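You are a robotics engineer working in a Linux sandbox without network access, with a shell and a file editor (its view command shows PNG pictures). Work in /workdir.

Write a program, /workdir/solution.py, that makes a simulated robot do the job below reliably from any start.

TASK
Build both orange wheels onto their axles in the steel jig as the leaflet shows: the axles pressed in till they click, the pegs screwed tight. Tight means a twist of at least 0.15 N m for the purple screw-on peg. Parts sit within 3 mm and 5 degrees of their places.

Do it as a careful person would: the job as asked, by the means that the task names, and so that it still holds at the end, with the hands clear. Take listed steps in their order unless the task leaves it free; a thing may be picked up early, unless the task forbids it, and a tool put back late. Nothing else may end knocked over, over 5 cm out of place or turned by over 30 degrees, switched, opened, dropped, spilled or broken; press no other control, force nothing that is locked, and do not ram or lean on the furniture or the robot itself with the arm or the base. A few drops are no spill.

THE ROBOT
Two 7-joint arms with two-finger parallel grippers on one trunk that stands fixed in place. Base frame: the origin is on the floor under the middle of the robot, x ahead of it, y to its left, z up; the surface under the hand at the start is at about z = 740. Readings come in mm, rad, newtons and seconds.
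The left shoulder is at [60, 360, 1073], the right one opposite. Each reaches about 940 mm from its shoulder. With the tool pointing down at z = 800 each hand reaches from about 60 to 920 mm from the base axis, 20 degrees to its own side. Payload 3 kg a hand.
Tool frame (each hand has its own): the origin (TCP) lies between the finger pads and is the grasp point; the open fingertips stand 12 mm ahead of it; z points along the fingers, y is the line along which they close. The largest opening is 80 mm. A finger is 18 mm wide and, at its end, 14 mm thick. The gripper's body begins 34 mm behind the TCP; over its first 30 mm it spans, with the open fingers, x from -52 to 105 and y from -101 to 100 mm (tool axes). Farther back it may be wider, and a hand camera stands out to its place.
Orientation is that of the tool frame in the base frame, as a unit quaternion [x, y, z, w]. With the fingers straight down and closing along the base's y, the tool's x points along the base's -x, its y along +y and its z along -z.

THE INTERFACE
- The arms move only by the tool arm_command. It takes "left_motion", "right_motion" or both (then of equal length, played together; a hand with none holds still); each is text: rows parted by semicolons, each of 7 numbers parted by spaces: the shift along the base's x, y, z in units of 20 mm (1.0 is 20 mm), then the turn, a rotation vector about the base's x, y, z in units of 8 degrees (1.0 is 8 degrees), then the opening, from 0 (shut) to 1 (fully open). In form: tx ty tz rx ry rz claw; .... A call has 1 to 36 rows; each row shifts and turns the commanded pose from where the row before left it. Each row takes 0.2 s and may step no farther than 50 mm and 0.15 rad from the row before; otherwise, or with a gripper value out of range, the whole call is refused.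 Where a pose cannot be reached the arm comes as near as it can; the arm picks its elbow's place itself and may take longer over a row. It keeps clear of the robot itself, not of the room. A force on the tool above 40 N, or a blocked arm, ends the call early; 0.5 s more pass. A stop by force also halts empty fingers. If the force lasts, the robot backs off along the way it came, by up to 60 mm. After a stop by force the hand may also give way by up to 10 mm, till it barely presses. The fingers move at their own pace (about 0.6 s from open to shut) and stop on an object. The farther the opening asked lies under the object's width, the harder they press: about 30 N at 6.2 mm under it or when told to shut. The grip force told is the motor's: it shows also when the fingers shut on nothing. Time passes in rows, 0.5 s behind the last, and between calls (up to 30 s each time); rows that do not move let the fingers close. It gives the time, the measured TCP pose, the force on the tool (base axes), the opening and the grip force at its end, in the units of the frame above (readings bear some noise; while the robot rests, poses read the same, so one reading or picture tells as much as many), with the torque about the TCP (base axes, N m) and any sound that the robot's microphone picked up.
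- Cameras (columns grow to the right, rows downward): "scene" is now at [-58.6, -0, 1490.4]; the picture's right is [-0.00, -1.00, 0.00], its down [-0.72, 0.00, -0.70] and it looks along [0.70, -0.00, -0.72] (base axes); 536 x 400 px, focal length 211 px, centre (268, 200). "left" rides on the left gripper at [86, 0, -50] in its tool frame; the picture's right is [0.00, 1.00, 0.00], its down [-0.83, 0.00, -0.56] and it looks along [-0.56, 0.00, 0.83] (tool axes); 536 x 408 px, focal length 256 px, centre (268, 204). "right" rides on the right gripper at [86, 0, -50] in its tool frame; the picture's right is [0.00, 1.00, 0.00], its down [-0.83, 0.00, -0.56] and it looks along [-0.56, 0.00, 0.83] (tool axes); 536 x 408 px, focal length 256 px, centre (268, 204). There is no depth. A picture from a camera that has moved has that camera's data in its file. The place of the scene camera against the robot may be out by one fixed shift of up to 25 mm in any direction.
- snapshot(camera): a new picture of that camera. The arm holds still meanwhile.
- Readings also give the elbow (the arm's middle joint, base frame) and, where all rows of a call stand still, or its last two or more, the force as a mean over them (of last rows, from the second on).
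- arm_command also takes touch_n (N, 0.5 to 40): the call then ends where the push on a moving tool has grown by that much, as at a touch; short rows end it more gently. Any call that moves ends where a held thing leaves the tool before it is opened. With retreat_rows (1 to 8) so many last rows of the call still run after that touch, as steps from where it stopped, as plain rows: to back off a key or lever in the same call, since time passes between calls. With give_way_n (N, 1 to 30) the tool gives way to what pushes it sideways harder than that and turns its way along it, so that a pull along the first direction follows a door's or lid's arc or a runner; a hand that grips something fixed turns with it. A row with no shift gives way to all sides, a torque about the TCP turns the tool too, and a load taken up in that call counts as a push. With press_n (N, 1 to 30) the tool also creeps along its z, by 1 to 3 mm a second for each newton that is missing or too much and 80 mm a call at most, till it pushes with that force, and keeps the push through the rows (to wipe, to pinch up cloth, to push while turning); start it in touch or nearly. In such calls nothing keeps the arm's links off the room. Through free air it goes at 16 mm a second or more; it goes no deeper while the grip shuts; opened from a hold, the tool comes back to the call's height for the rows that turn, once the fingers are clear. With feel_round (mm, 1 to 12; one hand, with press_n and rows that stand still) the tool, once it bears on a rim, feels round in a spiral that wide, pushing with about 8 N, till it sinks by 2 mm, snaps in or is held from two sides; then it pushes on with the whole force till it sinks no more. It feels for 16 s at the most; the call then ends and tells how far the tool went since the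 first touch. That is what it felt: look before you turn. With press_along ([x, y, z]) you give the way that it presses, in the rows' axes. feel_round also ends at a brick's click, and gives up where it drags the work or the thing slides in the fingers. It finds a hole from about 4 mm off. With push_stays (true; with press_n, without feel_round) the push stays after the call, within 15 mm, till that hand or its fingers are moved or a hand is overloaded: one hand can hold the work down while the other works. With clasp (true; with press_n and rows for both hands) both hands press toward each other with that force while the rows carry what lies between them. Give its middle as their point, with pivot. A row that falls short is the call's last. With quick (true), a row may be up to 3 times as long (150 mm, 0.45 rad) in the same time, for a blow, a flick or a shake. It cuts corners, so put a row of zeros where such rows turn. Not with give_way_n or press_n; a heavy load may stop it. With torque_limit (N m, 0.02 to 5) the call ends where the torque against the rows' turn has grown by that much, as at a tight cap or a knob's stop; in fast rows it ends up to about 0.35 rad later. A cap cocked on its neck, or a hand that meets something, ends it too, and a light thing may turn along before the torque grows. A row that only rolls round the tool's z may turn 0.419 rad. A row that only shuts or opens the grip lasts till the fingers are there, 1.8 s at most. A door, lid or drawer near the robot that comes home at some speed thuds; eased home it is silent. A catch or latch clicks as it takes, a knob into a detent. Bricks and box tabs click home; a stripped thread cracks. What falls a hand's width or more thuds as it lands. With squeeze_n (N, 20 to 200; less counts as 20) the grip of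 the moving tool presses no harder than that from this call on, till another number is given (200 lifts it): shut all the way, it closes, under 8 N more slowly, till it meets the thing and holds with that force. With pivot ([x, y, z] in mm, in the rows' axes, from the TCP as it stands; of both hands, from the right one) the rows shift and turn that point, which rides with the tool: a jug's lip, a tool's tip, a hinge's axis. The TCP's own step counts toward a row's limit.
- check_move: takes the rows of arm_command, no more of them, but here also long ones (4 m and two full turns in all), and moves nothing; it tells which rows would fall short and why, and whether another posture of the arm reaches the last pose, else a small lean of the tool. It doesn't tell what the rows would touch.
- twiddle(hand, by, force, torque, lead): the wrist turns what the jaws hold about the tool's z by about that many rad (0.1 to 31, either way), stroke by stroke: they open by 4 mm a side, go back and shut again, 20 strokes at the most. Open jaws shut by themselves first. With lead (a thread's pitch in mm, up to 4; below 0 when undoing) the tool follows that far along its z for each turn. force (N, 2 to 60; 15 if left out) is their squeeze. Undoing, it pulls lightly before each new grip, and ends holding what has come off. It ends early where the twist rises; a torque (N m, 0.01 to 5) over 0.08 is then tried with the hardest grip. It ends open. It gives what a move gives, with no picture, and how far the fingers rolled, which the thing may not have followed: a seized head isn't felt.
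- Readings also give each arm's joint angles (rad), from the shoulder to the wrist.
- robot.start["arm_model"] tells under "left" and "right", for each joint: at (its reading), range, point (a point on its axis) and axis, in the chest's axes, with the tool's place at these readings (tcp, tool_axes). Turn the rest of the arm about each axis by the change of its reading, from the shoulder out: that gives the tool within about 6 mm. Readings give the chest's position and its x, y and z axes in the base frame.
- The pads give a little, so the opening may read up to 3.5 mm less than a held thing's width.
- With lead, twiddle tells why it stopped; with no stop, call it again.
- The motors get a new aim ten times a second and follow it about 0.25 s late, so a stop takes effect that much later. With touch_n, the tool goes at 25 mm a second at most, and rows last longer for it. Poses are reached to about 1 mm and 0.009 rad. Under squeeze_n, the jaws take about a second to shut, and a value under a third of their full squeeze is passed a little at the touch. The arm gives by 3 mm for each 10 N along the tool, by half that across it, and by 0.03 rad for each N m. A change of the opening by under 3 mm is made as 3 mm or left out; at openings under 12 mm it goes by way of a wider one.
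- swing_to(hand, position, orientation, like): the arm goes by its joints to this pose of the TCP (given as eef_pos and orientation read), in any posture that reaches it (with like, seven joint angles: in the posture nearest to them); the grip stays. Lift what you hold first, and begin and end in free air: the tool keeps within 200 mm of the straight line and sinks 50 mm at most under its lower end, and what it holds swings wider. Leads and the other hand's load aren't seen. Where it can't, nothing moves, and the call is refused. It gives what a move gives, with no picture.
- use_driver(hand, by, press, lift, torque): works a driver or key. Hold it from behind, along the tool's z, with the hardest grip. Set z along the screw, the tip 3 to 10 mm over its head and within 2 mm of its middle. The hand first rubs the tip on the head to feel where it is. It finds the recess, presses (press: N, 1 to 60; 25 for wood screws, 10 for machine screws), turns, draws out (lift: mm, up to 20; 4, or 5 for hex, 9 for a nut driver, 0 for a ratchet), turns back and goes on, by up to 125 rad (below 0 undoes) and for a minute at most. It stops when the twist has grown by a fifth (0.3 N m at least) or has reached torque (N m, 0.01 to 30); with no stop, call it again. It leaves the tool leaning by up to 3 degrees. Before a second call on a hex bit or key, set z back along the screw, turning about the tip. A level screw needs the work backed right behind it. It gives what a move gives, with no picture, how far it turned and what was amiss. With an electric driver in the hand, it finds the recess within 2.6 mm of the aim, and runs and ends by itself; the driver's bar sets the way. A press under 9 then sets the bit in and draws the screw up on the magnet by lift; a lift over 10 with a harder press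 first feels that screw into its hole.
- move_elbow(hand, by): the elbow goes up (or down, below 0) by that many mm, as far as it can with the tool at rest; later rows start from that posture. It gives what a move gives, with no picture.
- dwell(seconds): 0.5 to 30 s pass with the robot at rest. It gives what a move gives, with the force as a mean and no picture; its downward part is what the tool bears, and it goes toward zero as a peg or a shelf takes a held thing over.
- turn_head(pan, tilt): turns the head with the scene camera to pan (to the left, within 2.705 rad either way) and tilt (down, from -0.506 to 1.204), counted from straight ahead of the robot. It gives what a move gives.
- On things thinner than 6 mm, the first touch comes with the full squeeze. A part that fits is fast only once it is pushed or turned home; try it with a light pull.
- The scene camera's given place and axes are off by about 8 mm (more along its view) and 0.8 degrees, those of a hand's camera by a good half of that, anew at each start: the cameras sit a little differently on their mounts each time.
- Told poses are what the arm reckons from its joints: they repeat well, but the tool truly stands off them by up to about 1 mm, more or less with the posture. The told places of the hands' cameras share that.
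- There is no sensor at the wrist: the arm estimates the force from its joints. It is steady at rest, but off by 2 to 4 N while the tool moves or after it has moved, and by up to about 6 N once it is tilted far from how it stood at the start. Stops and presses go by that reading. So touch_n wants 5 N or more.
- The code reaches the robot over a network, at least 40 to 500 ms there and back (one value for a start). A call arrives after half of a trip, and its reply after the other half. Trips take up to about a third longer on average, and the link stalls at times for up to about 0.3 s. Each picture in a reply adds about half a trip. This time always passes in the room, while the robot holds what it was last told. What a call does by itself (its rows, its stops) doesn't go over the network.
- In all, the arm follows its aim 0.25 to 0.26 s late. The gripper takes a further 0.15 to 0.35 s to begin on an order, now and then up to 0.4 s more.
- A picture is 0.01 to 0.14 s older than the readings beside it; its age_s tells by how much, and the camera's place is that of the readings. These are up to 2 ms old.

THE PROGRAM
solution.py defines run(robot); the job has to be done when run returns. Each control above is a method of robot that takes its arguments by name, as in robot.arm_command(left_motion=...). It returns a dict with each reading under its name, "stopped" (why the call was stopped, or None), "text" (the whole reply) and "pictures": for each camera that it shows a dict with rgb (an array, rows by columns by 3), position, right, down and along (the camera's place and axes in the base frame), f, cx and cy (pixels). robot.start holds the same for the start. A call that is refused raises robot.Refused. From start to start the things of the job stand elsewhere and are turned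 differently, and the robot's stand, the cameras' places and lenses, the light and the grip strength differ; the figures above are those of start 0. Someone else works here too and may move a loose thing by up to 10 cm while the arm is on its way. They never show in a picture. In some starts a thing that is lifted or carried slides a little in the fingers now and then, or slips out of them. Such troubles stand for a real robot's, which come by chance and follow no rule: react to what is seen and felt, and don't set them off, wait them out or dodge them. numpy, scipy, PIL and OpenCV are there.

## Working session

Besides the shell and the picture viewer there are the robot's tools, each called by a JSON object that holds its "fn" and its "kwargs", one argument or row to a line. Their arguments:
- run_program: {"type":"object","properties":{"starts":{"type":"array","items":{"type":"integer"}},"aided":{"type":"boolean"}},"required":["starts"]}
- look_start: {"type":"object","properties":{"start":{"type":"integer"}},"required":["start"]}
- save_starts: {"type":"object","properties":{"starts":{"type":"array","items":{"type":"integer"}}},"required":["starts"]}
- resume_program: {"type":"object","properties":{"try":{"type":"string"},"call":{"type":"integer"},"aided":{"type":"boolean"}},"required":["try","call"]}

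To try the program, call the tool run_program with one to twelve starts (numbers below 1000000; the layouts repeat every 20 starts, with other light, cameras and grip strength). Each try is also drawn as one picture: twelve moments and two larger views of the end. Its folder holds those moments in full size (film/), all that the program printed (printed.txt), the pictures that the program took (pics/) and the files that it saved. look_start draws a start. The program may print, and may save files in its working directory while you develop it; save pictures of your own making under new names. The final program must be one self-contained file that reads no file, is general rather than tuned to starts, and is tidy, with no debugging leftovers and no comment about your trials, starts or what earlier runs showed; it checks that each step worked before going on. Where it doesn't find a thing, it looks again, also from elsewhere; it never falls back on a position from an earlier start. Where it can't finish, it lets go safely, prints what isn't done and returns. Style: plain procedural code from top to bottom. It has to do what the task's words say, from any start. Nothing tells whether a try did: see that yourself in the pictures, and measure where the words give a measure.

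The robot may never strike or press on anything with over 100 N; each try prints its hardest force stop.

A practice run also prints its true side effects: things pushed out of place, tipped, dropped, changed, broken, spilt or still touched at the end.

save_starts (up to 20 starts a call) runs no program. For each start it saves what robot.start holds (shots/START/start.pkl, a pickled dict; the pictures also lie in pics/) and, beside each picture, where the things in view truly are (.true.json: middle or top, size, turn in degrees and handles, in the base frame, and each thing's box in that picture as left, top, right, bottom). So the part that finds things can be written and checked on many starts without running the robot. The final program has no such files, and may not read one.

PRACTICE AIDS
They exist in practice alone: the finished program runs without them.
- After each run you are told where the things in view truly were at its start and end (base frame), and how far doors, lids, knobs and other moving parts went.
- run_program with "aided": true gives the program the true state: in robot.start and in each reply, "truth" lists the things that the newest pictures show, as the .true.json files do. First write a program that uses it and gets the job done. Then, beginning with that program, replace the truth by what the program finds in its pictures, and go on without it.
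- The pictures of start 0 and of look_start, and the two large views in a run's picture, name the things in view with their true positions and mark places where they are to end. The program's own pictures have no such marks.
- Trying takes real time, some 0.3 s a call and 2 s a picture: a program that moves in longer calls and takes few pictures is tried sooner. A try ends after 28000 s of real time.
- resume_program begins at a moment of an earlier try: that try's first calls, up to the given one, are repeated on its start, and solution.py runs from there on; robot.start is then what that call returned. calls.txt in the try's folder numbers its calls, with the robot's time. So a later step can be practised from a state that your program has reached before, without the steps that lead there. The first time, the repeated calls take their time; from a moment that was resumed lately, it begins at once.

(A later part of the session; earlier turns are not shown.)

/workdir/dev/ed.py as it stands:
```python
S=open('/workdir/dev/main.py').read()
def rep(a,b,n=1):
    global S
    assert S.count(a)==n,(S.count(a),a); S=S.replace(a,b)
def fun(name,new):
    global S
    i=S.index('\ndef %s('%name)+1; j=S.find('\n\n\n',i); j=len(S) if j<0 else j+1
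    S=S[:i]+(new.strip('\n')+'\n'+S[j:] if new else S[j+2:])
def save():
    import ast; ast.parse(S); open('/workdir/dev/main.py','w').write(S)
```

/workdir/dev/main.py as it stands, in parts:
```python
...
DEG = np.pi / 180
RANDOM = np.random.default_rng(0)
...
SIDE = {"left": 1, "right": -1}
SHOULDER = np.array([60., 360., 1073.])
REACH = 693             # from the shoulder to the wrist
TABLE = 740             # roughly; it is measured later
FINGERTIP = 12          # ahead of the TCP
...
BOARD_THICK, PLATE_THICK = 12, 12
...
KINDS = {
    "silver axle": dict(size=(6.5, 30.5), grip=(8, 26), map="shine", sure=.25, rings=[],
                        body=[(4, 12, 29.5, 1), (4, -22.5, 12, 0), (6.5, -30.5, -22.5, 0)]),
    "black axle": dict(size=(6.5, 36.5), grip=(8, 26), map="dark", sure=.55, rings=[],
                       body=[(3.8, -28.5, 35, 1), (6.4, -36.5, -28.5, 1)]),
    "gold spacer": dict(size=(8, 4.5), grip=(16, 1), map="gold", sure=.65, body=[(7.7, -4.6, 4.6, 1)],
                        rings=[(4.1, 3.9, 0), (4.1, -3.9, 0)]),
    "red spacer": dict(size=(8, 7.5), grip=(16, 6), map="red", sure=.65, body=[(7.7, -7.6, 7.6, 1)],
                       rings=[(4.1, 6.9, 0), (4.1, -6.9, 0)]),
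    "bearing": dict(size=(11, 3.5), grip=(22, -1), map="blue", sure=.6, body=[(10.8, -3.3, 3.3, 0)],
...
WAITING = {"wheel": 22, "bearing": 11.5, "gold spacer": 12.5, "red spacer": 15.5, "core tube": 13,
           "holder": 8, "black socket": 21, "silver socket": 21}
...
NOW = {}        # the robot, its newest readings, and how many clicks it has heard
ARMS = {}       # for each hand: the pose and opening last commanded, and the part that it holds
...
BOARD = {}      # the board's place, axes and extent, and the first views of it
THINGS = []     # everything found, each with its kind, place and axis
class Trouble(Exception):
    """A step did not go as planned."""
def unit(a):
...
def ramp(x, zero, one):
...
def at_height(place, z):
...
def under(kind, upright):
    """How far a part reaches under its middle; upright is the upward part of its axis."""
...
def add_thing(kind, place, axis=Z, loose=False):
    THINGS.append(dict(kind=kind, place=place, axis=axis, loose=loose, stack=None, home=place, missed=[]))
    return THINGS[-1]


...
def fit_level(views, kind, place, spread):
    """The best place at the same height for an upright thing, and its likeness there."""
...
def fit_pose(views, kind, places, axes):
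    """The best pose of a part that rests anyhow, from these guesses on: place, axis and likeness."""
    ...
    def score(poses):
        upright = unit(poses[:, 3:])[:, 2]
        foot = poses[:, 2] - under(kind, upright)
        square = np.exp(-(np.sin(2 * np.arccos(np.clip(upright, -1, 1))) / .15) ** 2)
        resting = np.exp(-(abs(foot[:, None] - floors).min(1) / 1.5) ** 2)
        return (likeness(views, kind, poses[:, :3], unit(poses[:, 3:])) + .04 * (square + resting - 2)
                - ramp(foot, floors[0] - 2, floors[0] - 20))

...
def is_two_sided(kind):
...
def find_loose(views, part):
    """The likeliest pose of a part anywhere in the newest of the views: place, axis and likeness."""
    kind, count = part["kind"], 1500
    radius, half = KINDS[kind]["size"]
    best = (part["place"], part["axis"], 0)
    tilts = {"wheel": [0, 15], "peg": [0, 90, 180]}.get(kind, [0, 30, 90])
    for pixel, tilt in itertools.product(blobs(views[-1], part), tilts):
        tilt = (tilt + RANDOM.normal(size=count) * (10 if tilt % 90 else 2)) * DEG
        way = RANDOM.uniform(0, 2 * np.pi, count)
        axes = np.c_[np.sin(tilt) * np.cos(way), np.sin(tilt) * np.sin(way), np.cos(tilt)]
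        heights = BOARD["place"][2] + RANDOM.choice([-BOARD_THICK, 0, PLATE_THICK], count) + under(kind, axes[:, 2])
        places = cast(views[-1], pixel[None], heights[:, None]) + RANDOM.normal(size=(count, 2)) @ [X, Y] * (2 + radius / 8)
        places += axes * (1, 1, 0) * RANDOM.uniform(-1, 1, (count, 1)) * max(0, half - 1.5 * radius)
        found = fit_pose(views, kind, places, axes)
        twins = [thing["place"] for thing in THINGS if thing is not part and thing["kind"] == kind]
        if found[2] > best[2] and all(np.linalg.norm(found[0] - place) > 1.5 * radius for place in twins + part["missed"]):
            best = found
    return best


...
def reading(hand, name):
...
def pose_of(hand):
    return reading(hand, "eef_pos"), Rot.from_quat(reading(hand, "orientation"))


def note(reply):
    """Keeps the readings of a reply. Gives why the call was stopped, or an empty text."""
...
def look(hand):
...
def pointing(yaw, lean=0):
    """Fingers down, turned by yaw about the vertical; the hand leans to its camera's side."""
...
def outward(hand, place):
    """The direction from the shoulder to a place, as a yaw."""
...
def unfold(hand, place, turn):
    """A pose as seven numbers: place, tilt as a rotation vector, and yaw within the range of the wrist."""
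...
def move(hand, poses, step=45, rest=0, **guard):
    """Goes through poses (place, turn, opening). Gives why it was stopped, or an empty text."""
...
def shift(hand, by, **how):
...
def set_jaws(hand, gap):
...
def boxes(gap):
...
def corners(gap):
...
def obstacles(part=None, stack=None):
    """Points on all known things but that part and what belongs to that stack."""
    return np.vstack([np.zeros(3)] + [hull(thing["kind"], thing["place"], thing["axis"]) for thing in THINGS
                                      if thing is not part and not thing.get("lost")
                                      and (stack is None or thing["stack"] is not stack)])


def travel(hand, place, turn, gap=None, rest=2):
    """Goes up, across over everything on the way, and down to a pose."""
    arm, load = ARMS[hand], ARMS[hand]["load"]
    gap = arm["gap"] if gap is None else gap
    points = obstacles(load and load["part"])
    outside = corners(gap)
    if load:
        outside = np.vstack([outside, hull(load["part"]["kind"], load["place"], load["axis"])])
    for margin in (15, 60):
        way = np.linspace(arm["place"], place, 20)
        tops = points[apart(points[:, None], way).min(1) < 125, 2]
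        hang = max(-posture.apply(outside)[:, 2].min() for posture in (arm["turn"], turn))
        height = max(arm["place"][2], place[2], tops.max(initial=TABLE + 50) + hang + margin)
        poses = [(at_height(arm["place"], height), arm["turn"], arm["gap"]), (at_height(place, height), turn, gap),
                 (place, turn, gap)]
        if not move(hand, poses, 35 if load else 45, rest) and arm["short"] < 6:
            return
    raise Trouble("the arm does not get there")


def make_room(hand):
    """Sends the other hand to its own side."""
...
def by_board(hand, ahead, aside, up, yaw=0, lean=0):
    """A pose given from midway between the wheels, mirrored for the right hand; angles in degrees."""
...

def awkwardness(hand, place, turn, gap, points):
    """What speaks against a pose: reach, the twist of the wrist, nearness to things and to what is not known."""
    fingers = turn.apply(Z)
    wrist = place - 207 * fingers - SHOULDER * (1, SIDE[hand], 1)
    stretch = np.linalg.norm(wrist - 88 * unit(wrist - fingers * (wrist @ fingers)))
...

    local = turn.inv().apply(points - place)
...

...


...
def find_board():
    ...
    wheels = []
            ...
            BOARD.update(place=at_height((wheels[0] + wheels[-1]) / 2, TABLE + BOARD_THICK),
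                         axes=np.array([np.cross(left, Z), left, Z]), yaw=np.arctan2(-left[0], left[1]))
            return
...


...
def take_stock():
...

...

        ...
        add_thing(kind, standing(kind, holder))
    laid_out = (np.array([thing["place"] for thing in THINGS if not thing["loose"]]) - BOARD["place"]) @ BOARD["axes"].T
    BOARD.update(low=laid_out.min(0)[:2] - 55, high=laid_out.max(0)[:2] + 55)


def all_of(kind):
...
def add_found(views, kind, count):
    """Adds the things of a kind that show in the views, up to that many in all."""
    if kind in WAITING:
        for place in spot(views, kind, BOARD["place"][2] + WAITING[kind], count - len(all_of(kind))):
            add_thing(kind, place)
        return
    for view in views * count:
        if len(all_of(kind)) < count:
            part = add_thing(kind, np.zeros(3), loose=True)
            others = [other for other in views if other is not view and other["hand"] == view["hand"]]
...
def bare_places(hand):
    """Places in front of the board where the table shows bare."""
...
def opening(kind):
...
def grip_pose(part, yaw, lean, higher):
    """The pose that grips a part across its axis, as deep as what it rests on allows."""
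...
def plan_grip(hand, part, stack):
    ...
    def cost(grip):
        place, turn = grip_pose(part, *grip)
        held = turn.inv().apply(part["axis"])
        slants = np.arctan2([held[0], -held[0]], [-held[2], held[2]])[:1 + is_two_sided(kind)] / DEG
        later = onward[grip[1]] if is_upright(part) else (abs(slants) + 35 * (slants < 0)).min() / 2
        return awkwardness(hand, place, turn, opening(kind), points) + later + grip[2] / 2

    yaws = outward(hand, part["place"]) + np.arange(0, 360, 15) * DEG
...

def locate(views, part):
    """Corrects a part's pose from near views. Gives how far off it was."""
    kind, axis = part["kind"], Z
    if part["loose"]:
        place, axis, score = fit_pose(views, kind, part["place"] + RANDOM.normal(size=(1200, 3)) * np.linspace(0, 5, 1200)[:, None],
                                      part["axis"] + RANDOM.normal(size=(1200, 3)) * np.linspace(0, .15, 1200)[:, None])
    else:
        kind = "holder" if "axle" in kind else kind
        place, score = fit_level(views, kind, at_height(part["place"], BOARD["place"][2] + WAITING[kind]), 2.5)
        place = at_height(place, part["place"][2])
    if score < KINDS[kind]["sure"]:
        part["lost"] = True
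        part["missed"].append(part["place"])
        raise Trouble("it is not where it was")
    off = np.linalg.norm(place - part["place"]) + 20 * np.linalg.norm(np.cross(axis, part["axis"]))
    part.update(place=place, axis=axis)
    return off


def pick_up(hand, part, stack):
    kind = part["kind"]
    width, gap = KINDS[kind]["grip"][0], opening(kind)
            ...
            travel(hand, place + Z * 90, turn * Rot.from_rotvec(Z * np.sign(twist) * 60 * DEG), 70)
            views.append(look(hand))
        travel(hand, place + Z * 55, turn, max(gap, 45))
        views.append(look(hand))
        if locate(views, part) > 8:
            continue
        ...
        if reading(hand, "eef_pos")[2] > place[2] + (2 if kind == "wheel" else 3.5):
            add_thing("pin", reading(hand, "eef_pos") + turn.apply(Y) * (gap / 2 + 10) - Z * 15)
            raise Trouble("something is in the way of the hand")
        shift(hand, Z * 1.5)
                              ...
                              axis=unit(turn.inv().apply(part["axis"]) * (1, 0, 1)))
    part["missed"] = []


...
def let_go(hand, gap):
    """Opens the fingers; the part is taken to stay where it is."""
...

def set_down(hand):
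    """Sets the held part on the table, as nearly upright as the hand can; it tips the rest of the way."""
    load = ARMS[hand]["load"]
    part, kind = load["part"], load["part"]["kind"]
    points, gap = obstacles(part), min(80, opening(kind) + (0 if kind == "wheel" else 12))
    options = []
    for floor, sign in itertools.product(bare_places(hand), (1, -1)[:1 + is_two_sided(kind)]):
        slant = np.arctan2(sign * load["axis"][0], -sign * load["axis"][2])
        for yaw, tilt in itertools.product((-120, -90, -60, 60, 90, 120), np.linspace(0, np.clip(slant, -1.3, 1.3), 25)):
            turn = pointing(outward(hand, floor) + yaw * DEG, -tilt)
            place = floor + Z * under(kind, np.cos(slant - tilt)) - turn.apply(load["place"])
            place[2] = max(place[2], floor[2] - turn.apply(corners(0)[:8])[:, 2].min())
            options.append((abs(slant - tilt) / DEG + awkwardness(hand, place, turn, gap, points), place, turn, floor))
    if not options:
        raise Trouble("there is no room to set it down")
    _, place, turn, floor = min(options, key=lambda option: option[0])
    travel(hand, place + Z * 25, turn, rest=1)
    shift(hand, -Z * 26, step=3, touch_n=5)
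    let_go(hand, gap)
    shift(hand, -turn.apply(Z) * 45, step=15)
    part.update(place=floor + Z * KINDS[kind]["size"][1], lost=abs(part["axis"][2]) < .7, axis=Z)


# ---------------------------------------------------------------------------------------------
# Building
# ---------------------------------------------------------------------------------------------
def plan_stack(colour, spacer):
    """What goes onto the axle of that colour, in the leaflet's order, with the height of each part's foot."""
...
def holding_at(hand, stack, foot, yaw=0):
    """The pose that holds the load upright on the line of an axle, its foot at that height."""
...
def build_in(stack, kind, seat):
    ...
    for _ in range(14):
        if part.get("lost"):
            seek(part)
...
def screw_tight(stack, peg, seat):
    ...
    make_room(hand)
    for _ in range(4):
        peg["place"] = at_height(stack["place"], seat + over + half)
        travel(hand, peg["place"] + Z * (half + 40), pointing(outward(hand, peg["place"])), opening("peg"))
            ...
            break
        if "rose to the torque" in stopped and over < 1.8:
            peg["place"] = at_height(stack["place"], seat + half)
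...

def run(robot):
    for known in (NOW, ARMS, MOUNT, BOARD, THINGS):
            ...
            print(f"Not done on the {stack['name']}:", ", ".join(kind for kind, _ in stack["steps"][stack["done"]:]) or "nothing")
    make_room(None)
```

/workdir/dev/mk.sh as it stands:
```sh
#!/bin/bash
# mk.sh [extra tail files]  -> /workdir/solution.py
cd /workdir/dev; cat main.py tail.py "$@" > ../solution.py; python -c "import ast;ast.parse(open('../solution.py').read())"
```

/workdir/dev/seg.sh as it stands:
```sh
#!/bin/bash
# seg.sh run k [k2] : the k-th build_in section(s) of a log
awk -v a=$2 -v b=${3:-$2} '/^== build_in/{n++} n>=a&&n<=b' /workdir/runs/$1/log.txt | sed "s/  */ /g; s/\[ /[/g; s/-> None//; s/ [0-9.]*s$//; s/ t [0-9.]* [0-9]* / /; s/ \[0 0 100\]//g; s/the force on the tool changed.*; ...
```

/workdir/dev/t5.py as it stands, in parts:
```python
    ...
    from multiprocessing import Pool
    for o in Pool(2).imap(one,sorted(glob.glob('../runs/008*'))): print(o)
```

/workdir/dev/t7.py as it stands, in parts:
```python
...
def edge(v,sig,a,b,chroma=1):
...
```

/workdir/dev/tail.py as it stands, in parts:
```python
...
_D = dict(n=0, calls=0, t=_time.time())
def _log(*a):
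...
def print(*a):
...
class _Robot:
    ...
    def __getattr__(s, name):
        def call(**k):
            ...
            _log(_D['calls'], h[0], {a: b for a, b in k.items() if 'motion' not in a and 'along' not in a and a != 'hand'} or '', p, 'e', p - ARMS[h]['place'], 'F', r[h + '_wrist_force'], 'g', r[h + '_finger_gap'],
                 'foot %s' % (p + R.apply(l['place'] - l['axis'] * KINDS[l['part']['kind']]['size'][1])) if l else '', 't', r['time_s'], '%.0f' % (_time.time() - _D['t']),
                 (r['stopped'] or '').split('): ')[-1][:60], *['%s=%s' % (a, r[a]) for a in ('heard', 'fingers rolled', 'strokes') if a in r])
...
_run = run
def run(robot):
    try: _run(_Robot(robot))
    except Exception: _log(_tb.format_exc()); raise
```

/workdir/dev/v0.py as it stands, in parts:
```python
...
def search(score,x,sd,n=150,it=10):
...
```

View /workdir/pics/a1.png

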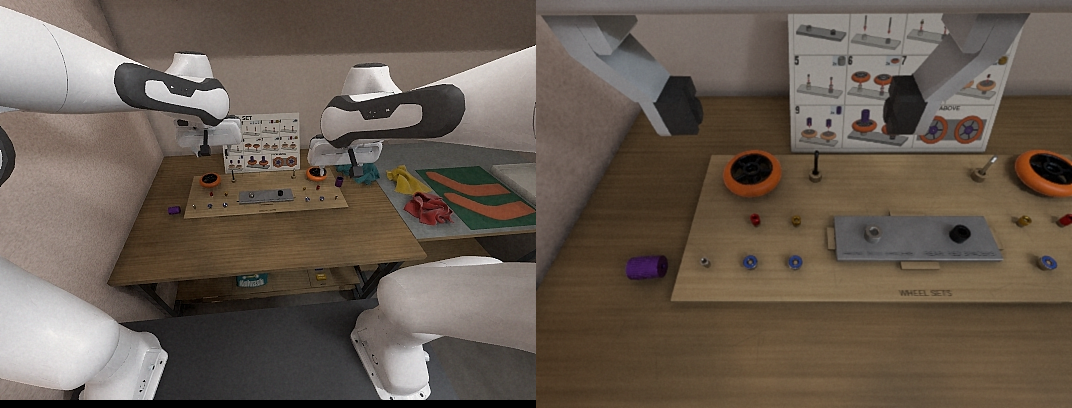

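```bash
cd /workdir/runs; grep -c "blocked" 011*/log.txt | tr '\n' ' '; echo; cat > ../dev/stat.py <<'E'
import re,sys,glob,numpy as np,collections
np.set_printoptions(precision=1,suppress=True,linewidth=200)
H=collections.defaultdict(list); L=collections.defaultdict(list); FR=collections.Counter(); N=collections.Counter(); PD=collections.Counter()
vec=lambda s:np.array(s.split(),float)
for f in sorted(sum([glob.glob('/workdir/runs/%s*/log.txt'%a) for a in sys.argv[1:]],[])):
    run=f.split('/')[-2]; k=0; Fm=0
    for l in open(f):
        m=re.match(r'== build_in \(<(\w+) .*> (.*) [\d.]+\)',l)
        if m: k+=1; cur='%02d %s'%(k,m[2]); N[cur]+=1; first=1
        m=re.search(r'height_on_axle.* -> (\S+)',l)
        if m: H[cur+('' if first else ' again')].append(np.nan if m[1]=='None' else float(m[1])); first=0
        if 'feel_round' in l: FR[cur]+=1
        if l.startswith('== push_down'): PD[cur]+=1
        m=re.search(r'# locate .*-> ([\d.]+) <([a-z ]+) \[([^]]*)\].*> ([-\d.]+) TRUE \[([^]]*)\]',l)
        if m: L[m[2]].append(np.r_[vec(m[3])-vec(m[5]),float(m[4])*10])
        m=re.search(r' F \[([^]]*)\]',l)
        if m and 'press_n' not in l:
            F=np.linalg.norm(vec(m[1].replace(',','')))
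            if F>16: print(run,cur,'FORCE',l[:140].strip())
        m=re.search(r'heard=(.*)',l)
        if m and not('axle' in cur and m[1].strip()=='snap'): print(run,cur,'HEARD',m[1][:40])
        if 'blocked' in l or 'Traceback' in l: print(run,cur,'BLOCKED/TB')
for k in sorted(H):
    a=np.array(H[k]); b=a[~np.isnan(a)]; print(k.ljust(22),'n',len(a),'none',np.isnan(a).sum(),np.percentile(b,[0,50,100]) if len(b) else '','feel',FR[k],'push',PD[k])
for k,v in L.items(): v=np.array(v); print(k.ljust(12),len(v),'mean',v.mean(0),'sd',v.std(0),'max',abs(v).max(0)[:3],'min score %.1f'%v[:,3].min())
E
python ../dev/stat.py 011 | uniq; for r in 011*; do echo $r $(grep "# locate.*peg" $r/log.txt | sed 's/.*TRUE//; s/tilt.*//; s/  */ /g' | uniq); done; grep -h -B2 "left the tool" 011*/log.txt | grep -v "#\|^--" | sed 's/  */ /g' | cut -c1-100
```

```text
011_start23/log.txt:0 011_start32/log.txt:0 011_start33/log.txt:0 011_start35/log.txt:0 011_start37/log.txt:4 011_start41/log.txt:0 011_start42/log.txt:0 011_start43/log.txt:0 011_start44/log.txt:0 011_start45/log.txt:0 011_start46/log.txt:0 011_start59/log.txt:5 
011_start37 15 peg BLOCKED/TB
011_start59 15 peg BLOCKED/TB
03 gold spacer         n 12 none 1 [-0.2  0.8  3.6] feel 5 push 3
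03 gold spacer again   n 4 none 0 [2.4 2.8 3.3] feel 0 push 0
04 red spacer          n 12 none 0 [-2.5 -0.7  0.8] feel 2 push 0
05 bearing             n 12 none 0 [-1.4 -0.4  0.2] feel 8 push 0
06 bearing             n 12 none 0 [-1.1  0.3  1. ] feel 7 push 0
07 core tube           n 12 none 11 [-1.4 -1.4 -1.4] feel 2 push 0
08 core tube           n 12 none 0 [-1.1 -0.2  1.9] feel 4 push 0
09 wheel               n 12 none 0 [-0.8 -0.3 -0.1] feel 0 push 0
10 wheel               n 12 none 0 [-1.1 -0.3  0.1] feel 0 push 0
11 bearing             n 12 none 0 [-0.4 -0.2  3.7] feel 4 push 1
11 bearing again       n 1 none 0 [0.2 0.2 0.2] feel 0 push 0
12 bearing             n 12 none 0 [-0.8  2.5  4.9] feel 5 push 6
12 bearing again       n 6 none 0 [-0.8 -0.1  0.2] feel 0 push 0
13 gold spacer         n 12 none 0 [0.6 1.5 3.9] feel 1 push 2
13 gold spacer again   n 2 none 0 [2.2 2.6 3. ] feel 0 push 0
14 red spacer          n 12 none 0 [0.7 1.2 2.7] feel 1 push 1
14 red spacer again    n 1 none 0 [3. 3. 3.] feel 0 push 0
15 peg                 n 12 none 0 [7.  8.3 9.3] feel 2 push 0
15 peg again           n 12 none 0 [-0.1  0.8  1.6] feel 0 push 0
16 peg                 n 12 none 0 [6.7 7.7 8.3] feel 0 push 0
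16 peg again           n 12 none 0 [-0.8  0.1  0.7] feel 0 push 0
silver axle  12 mean [ 0.1  0.1 -0.4  3.5] sd [0.6 0.4 0.3 1.1] max [1.2 0.8 0.8] min score 1.3
black axle   12 mean [ 0.1  0.  -0.4  7.7] sd [0.5 0.5 0.3 0.4] max [1.4 0.7 0.8] min score 6.8
gold spacer  27 mean [ 0.4  0.1 -0.3 12.7] sd [0.4 0.5 0.4 0.5] max [1.7 1.7 0.8] min score 11.4
red spacer   31 mean [ 0.6  0.  -0.4 13.2] sd [0.4 0.5 0.3 0.8] max [1.7 1.8 1.3] min score 10.6
bearing      48 mean [-0.1  0.  -0.4 12.2] sd [0.5 0.4 0.3 0.4] max [1.6 1.1 0.8] min score 11.0
core tube    24 mean [ 0.   0.1 -0.4 12.5] sd [0.5 0.3 0.3 0.8] max [1.  0.7 0.8] min score 10.5
wheel        24 mean [ 0.1 -0.  -0.4 13.1] sd [0.5 0.4 0.3 0.4] max [1.2 0.9 0.8] min score 11.8
peg          39 mean [ 0.2 -0.1  0.2 11.8] sd [0.4 0.5 0.5 0.5] max [1.  1.  1.9] min score 10.8
011_start23 [707. 135. 775.] [ 646. -299. 775.]
011_start32 [574. 364. 756.5] [491. 91. 763.] [ 734. -332. 775.]
011_start33 [469. 406. 756.5] [389. 99. 756.5] [386. 87. 763.] [ 646. -299. 775.] [ 647. -300. 775.]
011_start35 [658. 203. 775.] [424. -7. 756.5] [ 338. -185. 763.]
011_start37 [615. 363. 756.5] [438. -5. 763.] [464. 29. 756.5] [437. -7. 763.] [ 719. -443. 775.]
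011_start41 [588. 409. 775.] [ 634. -342. 775.]
011_start42 [525. 340. 775.] [ 646. -299. 775.]
011_start43 [707. 135. 775.] [ 646. -299. 775.]
011_start44 [693. 92. 775.] [ 635. -392. 775.]
011_start45 [842. 505. 756.5] [491. 160. 756.5] [489. 148. 763.] [ 746. -249. 775.]
011_start46 [658. 196. 775.] [ 641. -338. 756.5] [339. 18. 763.]
011_start59 [628. 355. 756.5] [338. 4. 763.] [ 581. -441. 775.]
214 l [646.2 300.7 768.8] e [-0.3 -0.3 0.2] F [0.0, -2.0, 0.0] g 15.5 t 368.9 782 
215 l [645.6 301.2 857.1] e [ 29.3 334.9 -11.7] F [-0.7, -0.5, 0.6] g 0.0 foot [645.9 301.2 847.9] t
296 r [ 646.8 -298.9 783.4] e [ 0.2 -0.3 -0.1] F [0.3, 0.7, -0.4] g 34.6 t 660.0 1607 
297 r [ 646.2 -298.5 897.9] e [ 29.9 -264.8 -6.6] F [-1.6, -0.9, -0.9] g 0.0 foot [ 646.2 -298.5 866
73 r [ 596.3 -178.2 769.4] e [-0.4 0.2 0.6] F [-0.5, -0.3, 2.0] g 15.7 t 174.2 460 
74 r [ 593.5 -159.8 875.2] e [ 27.3 -176. 5.8] F [0.7, -1.4, 1.1] g 0.0 foot [ 593.7 -159.8 865.6] t
255 l [437.9 -5.7 771.2] e [-0.5 -0. -1.1] F [-0.4, 1.2, 0.2] g 34.4 t 499.4 1009 
256 l [437.6 -5.2 886.2] e [-228.2 -11.6 -5.8] F [0.0, -0.4, 0.0] g 0.0 foot [437.9 -5.4 855.3] t 50
56 l [648.4 231. 768. ] e [ 0.7 -0.2 0.2] F [0.4, 0.3, 1.2] g 15.5 t 130.2 322 
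57 l [619.7 119.6 863.3] e [ 3.2 13.7 7.3] F [1.1, 2.4, 0.2] g 0.0 foot [619. 119.6 855.1] t 132.4 3
202 l [646.9 301.4 768.6] e [0.5 0.6 0.3] F [0.2, -0.8, -0.4] g 15.5 t 354.2 709 
203 l [645. 281.5 874.3] e [ 27.6 315.6 5.7] F [1.7, 0.5, -1.0] g 0.0 foot [644.6 281.5 865. ] t 355
```

```bash
cd /workdir/dev; cp main.py main_011.py; python - <<'E'
from ed import *
rep('body=[(7.7, -4.6, 4.6, 1)],\n                        rings=[(4.1, 3.9, 0), (4.1, -3.9, 0)]','body=[(7.7, -4.1, 5, 1)],\n                        rings=[(4.1, 4.3, 0), (4.1, -3.9, 0)]')
rep('body=[(7.7, -7.6, 7.6, 1)],\n                       rings=[(4.1, 6.9, 0), (4.1, -6.9, 0)]','body=[(7.7, -7.1, 8, 1)],\n                       rings=[(4.1, 7.3, 0), (4.1, -6.9, 0)]')
rep('home=place, missed=[]))','home=place,\n                       missed=[], hindered=[]))')
fun('awkwardness','''
def overhang(points):
    """How far points lie beyond the board's far, left, near and right edge."""
    local = ((points - BOARD["place"]) @ BOARD["axes"].T)[..., :2]
    return np.concatenate([local - BOARD["high"], BOARD["low"] - local], -1)


def awkwardness(hand, place, turn, gap, points):
    """What speaks against a pose: reach, the twist of the wrist, nearness to things and to what is not known."""
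    fingers = turn.apply(Z)
    wrist = place - WRIST * fingers
    arm = wrist - SHOULDER * (1, SIDE[hand], 1)
    stretch = np.linalg.norm(arm - WRIST_OFFSET * unit(arm - fingers * (arm @ fingers)))
    twist = (unfold(hand, place, turn)[6] - outward(hand, place)) / DEG
    cost = 10 * max(0, stretch - REACH) + abs(twist) / 15 + 10 * max(0, abs(twist + 45 * SIDE[hand]) - 148)

    local = turn.inv().apply(points - place)
    local[:, 1] = abs(local[:, 1])
    low, high = np.split(boxes(gap)[:, None], 2, axis=2)
    cost += 5 * max(0, 8 - np.maximum(low - local, local - high).max(2).min())

    # Only over the board and on the robot's side of it is the room known to be free.
    body = place + turn.apply(corners(gap)[16:])
    beyond = overhang(body)
    over = body[:, 2] - BOARD["place"][2] + BOARD_THICK * (beyond.min(0).max() > 0)
    cost += 10 * max(0, 4 - over.min()) + max(0, overhang(wrist)[[0, 1, 3]].max())
    return cost + .25 * max(0, (beyond[:, [0, 1, 3]].max(1) - np.minimum(.7 * over, 110)).max())
''')
rep('''REACH = 693             # from the shoulder to the wrist
''','''WRIST = 207             # behind the TCP
WRIST_OFFSET = 88       # of the forearm's end from the tool's axis
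REACH = 693             # from the shoulder to the forearm's end
''')
rep('''        if not move(hand, poses, 35 if load else 45, rest) and arm["short"] < 6:
            return
''','''        stopped = move(hand, poses, 35 if load else 45, rest)
        if not stopped and arm["short"] < 6:
            return
        if "blocked" in stopped:
            break
''')
rep('''                - ramp(foot, floors[0] - 2, floors[0] - 20))''','''                - ramp(foot - floors[1 * (overhang(poses[:, :3]).max(1) < -25)], -2, -20))''')
rep('''axes=np.array([np.cross(left, Z), left, Z]), yaw=np.arctan2(-left[0], left[1]))''','''axes=np.array([np.cross(left, Z), left, Z]), yaw=np.arctan2(-left[0], left[1]),
                         low=np.zeros(2), high=np.zeros(2))''')
rep('''    laid_out = (np.array([thing["place"] for thing in THINGS if not thing["loose"]]) - BOARD["place"]) @ BOARD["axes"].T
    BOARD.update(low=laid_out.min(0)[:2] - 55, high=laid_out.max(0)[:2] + 55)
''','')
rep('''            add_thing(kind, place)
        return
''','''            add_thing(kind, place)
            local = (BOARD["axes"] @ (place - BOARD["place"]))[:2]
            BOARD.update(low=np.minimum(BOARD["low"], local - 55), high=np.maximum(BOARD["high"], local + 55))
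        return
''')
rep('''    """Adds the things of a kind that show in the views, up to that many in all."""''','''    """Adds the things of a kind that show in the views, up to that many in all. The board reaches round them."""''')
rep('''        heights = BOARD["place"][2] + RANDOM.choice([-BOARD_THICK, 0, PLATE_THICK], count) + under(kind, axes[:, 2])
''','''        floors = RANDOM.choice([-BOARD_THICK, 0, PLATE_THICK] * 8 + list(range(5, 75, 7)), count)
        heights = BOARD["place"][2] + floors + under(kind, axes[:, 2])
''')
rep('kind, count = part["kind"], 1500','kind, count = part["kind"], 2000')
rep('''        return awkwardness(hand, place, turn, opening(kind), points) + later + grip[2] / 2
''','''        tried = sum(max(0, 40 - (turn * other.inv()).magnitude() / DEG) for other in part["hindered"])
        return awkwardness(hand, place, turn, opening(kind), points) + later + tried + grip[2] / 2
''')
rep('''        place, turn = grip_pose(part, *grip)
        if part["loose"]:
''','''        place, turn = grip_pose(part, *grip)
        part["hindered"].append(turn)
        if part["loose"]:
''')
rep('''        views.append(look(hand))
        if locate(views, part) > 8:
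''','''        views.append(look(hand))
        part["hindered"].pop()
        if locate(views, part) > 8:
''')
rep('''            add_thing("pin", reading(hand, "eef_pos") + turn.apply(Y) * (gap / 2 + 10) - Z * 15)
''','''            part["hindered"].append(turn)
''')
rep('''    part["missed"] = []
''','''    part.update(missed=[], hindered=[])
''')
rep('''        place = at_height(place, part["place"][2])
    if score < KINDS[kind]["sure"]:
        part["lost"] = True
        part["missed"].append(part["place"])
        raise Trouble("it is not where it was")
''','''        place = at_height(place, part["place"][2])
    if score < KINDS[kind]["sure"]:
        place, axis, score = find_loose(views, part)
        part.update(loose=True, lost=score < 1.15 * KINDS[part["kind"]]["sure"])
    if part["lost"]:
        part["missed"].append(part["place"])
        raise Trouble("it is not where it was")
''')
rep('loose=loose, stack=None,','loose=loose, lost=False, stack=None,')
rep('thing.get("lost")','thing["lost"]'); rep('part.get("lost")','part["lost"]',2)
fun('set_down','''
def set_down(hand):
    """Sets the held part on the table: upright if the hand can turn that far, or else lying."""
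    load = ARMS[hand]["load"]
    part, kind = load["part"], load["part"]["kind"]
    points, gap = obstacles(part), min(80, opening(kind) + (0 if kind == "wheel" else 12))
    options = []
    for floor, sign in itertools.product(bare_places(hand), (1, -1)[:1 + is_two_sided(kind)]):
        slant = np.arctan2(sign * load["axis"][0], -sign * load["axis"][2])
        tilts = np.r_[np.linspace(0, slant, 25), slant - np.sign(slant) * np.pi / 2].clip(-1.3, 1.3)
        for yaw, tilt in itertools.product((-120, -90, -60, 60, 90, 120), tilts):
            turn = pointing(outward(hand, floor) + yaw * DEG, -tilt)
            place = floor + Z * under(kind, np.cos(slant - tilt)) - turn.apply(load["place"])
            place[2] = max(place[2], floor[2] - turn.apply(corners(0)[:8])[:, 2].min())
            askew = abs(slant - tilt) / DEG
            options.append((min(askew, 25 + abs(askew - 90)) + awkwardness(hand, place, turn, gap, points), place, turn))
    if not options:
        raise Trouble("there is no room to set it down")
    _, place, turn = min(options, key=lambda option: option[0])
    travel(hand, place + Z * 25, turn, rest=1)
    shift(hand, -Z * 26, step=3, touch_n=5)
    let_go(hand, gap)
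    shift(hand, -turn.apply(Z) * 45, step=15)
    upright = abs(part["axis"][2]) > .7
    part["axis"] = Z if upright else unit(part["axis"] * (1, 1, 0))
    part["place"] = at_height(part["place"], BOARD["place"][2] - BOARD_THICK + under(kind, part["axis"][2]))
''')
rep('''    for _ in range(4):
        peg["place"]''','''    for limit in (2.2, 2.6, 3, 3):
        peg["place"]''')
rep('and over < 1.8:','and over < limit:')
rep('''    make_room(None)
''','''    clear_hands()
''')
rep('''def run(robot):''','''def clear_hands():
    """Sets down what is still held, and takes both hands away from the work."""
    for hand in SIDE:
        with contextlib.suppress(Trouble, NOW["robot"].Refused):
            if ARMS[hand]["load"]:
                set_down(hand)
    for hand in SIDE:
        with contextlib.suppress(Trouble, NOW["robot"].Refused):
            make_room(hand)


def run(robot):''')
save()
E
python - <<'E'
s=open('tail.py').read()
s=s.replace("'t', r['time_s'],","'el %d' % r[h + '_elbow'][1], 't', r['time_s'],")
s=s.replace("            return r\n        return call","            _pk.dump((_D['calls'], {a: r[a] for a in r if 'joint' in a or 'elbow' in a or 'eef' in a}), open('joints.pkl', 'ab'))\n            return r\n        return call")
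s=s.replace("    try: _run(_Robot(robot))","    _D['key'] = robot.start['left_eef_pos']; _D['noise'] = int(robot.start['pictures']['scene']['rgb'].sum()); _pk.dump(robot.start['arm_model'], open('model.pkl', 'wb'))\n    try: _run(_Robot(robot))")
open('tail.py','w').write(s)
E
sed -i 's/s\/ t \[0-9.\]\* /s\/ el [-0-9]* \/ \/; s\/ t [0-9.]* /' seg.sh; python - <<'E'
import pickle
for k in range(20): print(k,pickle.load(open(f'/workdir/shots/{k}/start.pkl','rb'))['left_eef_pos'],end='; ')
E
head -c 300 ../runs/011_start23/calls.txt; head -2 ../runs/011_start{23,43}/log.txt
```

```text
0 [615.6, 302.6, 1040.4]; 1 [607.0, 218.0, 1026.4]; 2 [505.3, 279.4, 1096.2]; 3 [521.9, 267.2, 1007.7]; 4 [597.7, 257.3, 1083.4]; 5 [563.5, 288.9, 1003.2]; 6 [479.2, 282.1, 1054.5]; 7 [560.0, 331.2, 1027.2]; 8 [499.0, 238.6, 1062.8]; 9 [569.4, 230.5, 1031.4]; 10 [633.2, 141.3, 1044.5]; 11 [627.8, 151.4, 1098.1]; 12 [524.8, 308.2, 994.4]; 13 [499.3, 261.5, 1079.2]; 14 [663.1, 191.6, 1076.9]; 15 [436.7, 295.3, 1092.5]; 16 [553.9, 301.2, 1003.5]; 17 [564.6, 121.7, 1083.5]; 18 [582.3, 175.0, 1078.2]; 19 [621.9, 240.1, 1094.4]; 1 2.0 s arm_command
2 2.0 s snapshot
3 4.1 s arm_command
4 4.1 s snapshot
5 6.5 s arm_command
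6 8.7 s arm_command
7 8.8 s snapshot
8 11.0 s arm_command
9 11.1 s snapshot
10 13.6 s arm_command
11 13.7 s snapshot
12 16.2 s arm_command
13 16.2 s snapshot
14 20.1 s arm_command
15 20.2 s snapshot
16 25.0==> ../runs/011_start23/log.txt <==
1 l  [ 539.1  230.5 1089.8] e [-0.9  0.5 -0.2] F [3.4, 0.1, 0.3] g 80.0  t 2.0 2 
3 r  [ 539.6 -229.5 1090.3] e [-0.4  0.5  0.3] F [-1.7, 1.1, 0.2] g 80.0  t 4.1 5 

==> ../runs/011_start43/log.txt <==
1 l  [ 540.5  229.8 1089.7] e [ 0.5 -0.2 -0.3] F [1.3, -0.1, -2.5] g 79.9  t 2.2 2 
3 r  [ 540.2 -230.4 1090.2] e [ 0.2 -0.4  0.2] F [-0.4, 0.8, -0.4] g 79.9  t 4.6 6 
```

```bash
cd /workdir/dev; python - <<'E'
from ed import *
fun('make_room','''
def park(hand):
    if not ARMS[hand]["parked"]:
        travel(hand, *by_board(hand, -170, 320, 170), rest=1)
        ARMS[hand]["parked"] = True


def make_room(hand):
    park("left" if hand == "right" else "right")
''')
fun('clear_hands','''
def clear_hands():
    """Sets down what is still held, and takes both hands away from the work."""
    for hand in SIDE:
        with contextlib.suppress(Trouble, NOW["robot"].Refused):
            if ARMS[hand]["load"]:
                set_down(hand)
        with contextlib.suppress(Trouble, NOW["robot"].Refused):
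            if BOARD:
                park(hand)
''')
fun('locate','''
def locate(views, part):
    """Corrects a part's pose from near views. Tells whether it is about where it was thought to be."""
    kind, axis = part["kind"], Z
    if part["loose"]:
        spread = RANDOM.normal(size=(2, 1200, 3)) * np.linspace(0, 1, 1200)[:, None]
        place, axis, score = fit_pose(views, kind, part["place"] + 5 * spread[0], part["axis"] + .15 * spread[1])
    else:
        kind = "holder" if "axle" in kind else kind
        place, score = fit_level(views, kind, at_height(part["place"], BOARD["place"][2] + WAITING[kind]), 2.5)
        place = at_height(place, part["place"][2])
    near = np.linalg.norm(place - part["place"]) + 20 * np.linalg.norm(np.cross(axis, part["axis"])) < 8
    if score < KINDS[kind]["sure"]:
        (place, axis, score), near = find_loose(views, part), False
        part.update(loose=True, lost=score < 1.15 * KINDS[part["kind"]]["sure"])
    if part["lost"]:
        part["missed"].append(part["place"])
        raise Trouble("it is not where it was")
    part.update(place=place, axis=axis)
    return near
''')
rep('if locate(views, part) > 8:','if not locate(views, part):')
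save()
E
sed -i 's/-> (\[\\d.\]+) <(\[a-z \]+)/-> (\\S+) <([a-z ]+)/' stat.py; mv stat.py stats.py
cat > drop.py <<'E'


# ---- forced drops ----
_LAY = [615.6,607.0,505.3,521.9,597.7,563.5,479.2,560.0,499.0,569.4,633.2,627.8,524.8,499.3,663.1,436.7,553.9,564.6,582.3,621.9]
def _layout(): return int(np.argmin(abs(np.array(_LAY) - _D['key'][0])))
_PLAIN = (19, 6, 17)
_CHANCE = {'silver axle': .5, 'black axle': .4, 'wheel': .6, 'core tube': .6, 'bearing': .35, 'peg': .3}
_put_on, _screw, _build, _clear = put_on, screw_tight, build_in, clear_hands
def put_on(hand, stack, seat):
    part = ARMS[hand]['load']['part']; rng = _D.setdefault('rng', np.random.default_rng(_D['noise']))
    if _layout() not in _PLAIN and not part.get('tested'):
        part['tested'] = True
        if rng.random() < _CHANCE.get(part['kind'], .25):
            arm = ARMS[hand]; goal, turn = holding_at(hand, stack, stack['tip'] + 12 - 30 * ('axle' in part['kind']))
            top = at_height(arm['place'], goal[2]); share = rng.choice([0, 0, .15, .3, .55]); gap = KINDS[part['kind']]['grip'][0] + 4
            at = top + share * (goal - top) - Z * (share == 0) * rng.uniform(0, 50) * ('axle' not in part['kind'])
            print('FORCED', part['kind'], share)
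            move(hand, [(at_height(top, at[2]), arm['turn'], 0), (at, arm['turn'], 0)], 35)
            part.update(place=at, lost=True); arm['load'] = None
            move(hand, [(at + Z * 10 + (goal - top) * .15 * (share > 0), arm['turn'], gap)], 8)
            raise Trouble('dropped')
    return _put_on(hand, stack, seat)
def screw_tight(stack, peg, seat):
    if _layout() in _PLAIN[:2]: _screw(stack, peg, seat)
def build_in(stack, kind, seat):
    if stack.get('dead'): return
    try: return _build(stack, kind, seat)
    except Trouble as t:
        print('GIVEN UP', t); stack['dead'] = True; _clear()
def print(*a):
    _log('PRINT', *a)
    if 'GIVEN' in str(a) or _layout() in _PLAIN: _b.print(*a)
def clear_hands():
    if _layout() == _PLAIN[0]:
        for peg in all_of('peg'):
            hand = peg['stack']['hand']; make_room(hand); way = 1 if hand == 'right' else -1
            turn = pointing(outward(hand, peg['place'])); travel(hand, peg['place'] + Z * 60, turn, 47)
            move(hand, [(peg['place'] + Z * 13, turn, 47)], 5, touch_n=6); set_jaws(hand, 0)
            for k in range(22):
                note(NOW['robot'].dwell(seconds=.5)); _log('TORQUE', hand, '%.1f' % (unfold(hand, *pose_of(hand))[6] / DEG), NOW['readings'][hand + '_ft_torque'])
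                move(hand, [(ARMS[hand]['place'], Rot.from_rotvec(Z * way * (1.5 if k < 8 else 5) * DEG) * ARMS[hand]['turn'], 0)])
            set_jaws(hand, 47); shift(hand, Z * 60)
    _clear()
E
./mk.sh drop.py; export OMP_NUM_THREADS=1 OPENBLAS_NUM_THREADS=1; sed -i "s#sorted(glob.glob('../runs/008\*'))): print#sorted(glob.glob('../runs/008*'+(sys.argv+[''])[1]))): print#" t5.py; python t5.py '[23][367]'
```

```text
23 24s 2s [744.1  34.8 752.1] ['peg [ 0.4 -0.3  0. ] [0. 0. 1.] 0', 'peg [0.5 0.1 0.4] [0. 0. 1.] 0']
    bearr(-15,0,0) goldr(15,0,0) red r(-45,4,0) pegl(30,0,0) silvr(0,0,6)
26 23s 2s [696.1  84.8 752. ] ['peg [-0.  -0.5 -0. ] [0. 0. 1.] 0', 'peg [ 1.  -1.3 -0.2] [ 0.1 -1.   0. ] 90']
    red r(15,0,0) pegl(60,0,0) pegr(15,-32,0) corel(60,0,0) corer(-15,0,0) silvr(0,0,6)
27 25s 2s [794.2  36.8 751.3] ['peg [-0.1  0.8 -0.3] [0. 0. 1.] 0', 'peg [ 0.3 -0.3 -0.2] [0. 0. 1.] 0']
    bearr(-45,0,0) bearl(30,0,0) goldr(-15,0,0) red l(-30,0,0) pegl(60,0,0) silvr(0,4,6)
33 22s 2s [748.6  32.3 751.5] ['peg [-0.2  0.1 -0.1] [ 1.  -0.1 -0. ] 90', 'peg [ 0.6  0.2 -0.2] [0. 0. 1.] 0']
    bearr(-15,0,0) goldl(15,0,0) goldr(15,0,0) red r(-45,4,0) pegl(0,-32,0) silvr(0,0,6)
37 22s 2s [795.8 -61.2 751.8] ['peg [ 0.9  0.8 -0.4] [-0.1  1.   0. ] 90', 'peg [0.8 0.3 0.4] [0. 0. 1.] 0']
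    goldl(-15,0,0) red r(-30,0,0) red l(15,4,0) pegl(0,-32,0) pegr(-75,0,0) corel(-30,0,0) silvr(0,0,6) blacl(0,4,0)
```

```bash
cd /workdir/dev; python - <<'E'
from ed import *
rep('''    near = np.linalg.norm(place - part["place"]) + 20 * np.linalg.norm(np.cross(axis, part["axis"])) < 8
''','''    turned = np.cross(axis, part["axis"]) if is_two_sided(kind) else axis - part["axis"]
    near = np.linalg.norm(place - part["place"]) + 20 * np.linalg.norm(turned) < 8
''')
save()
E
./mk.sh drop.py
```

```text
(no output)
```

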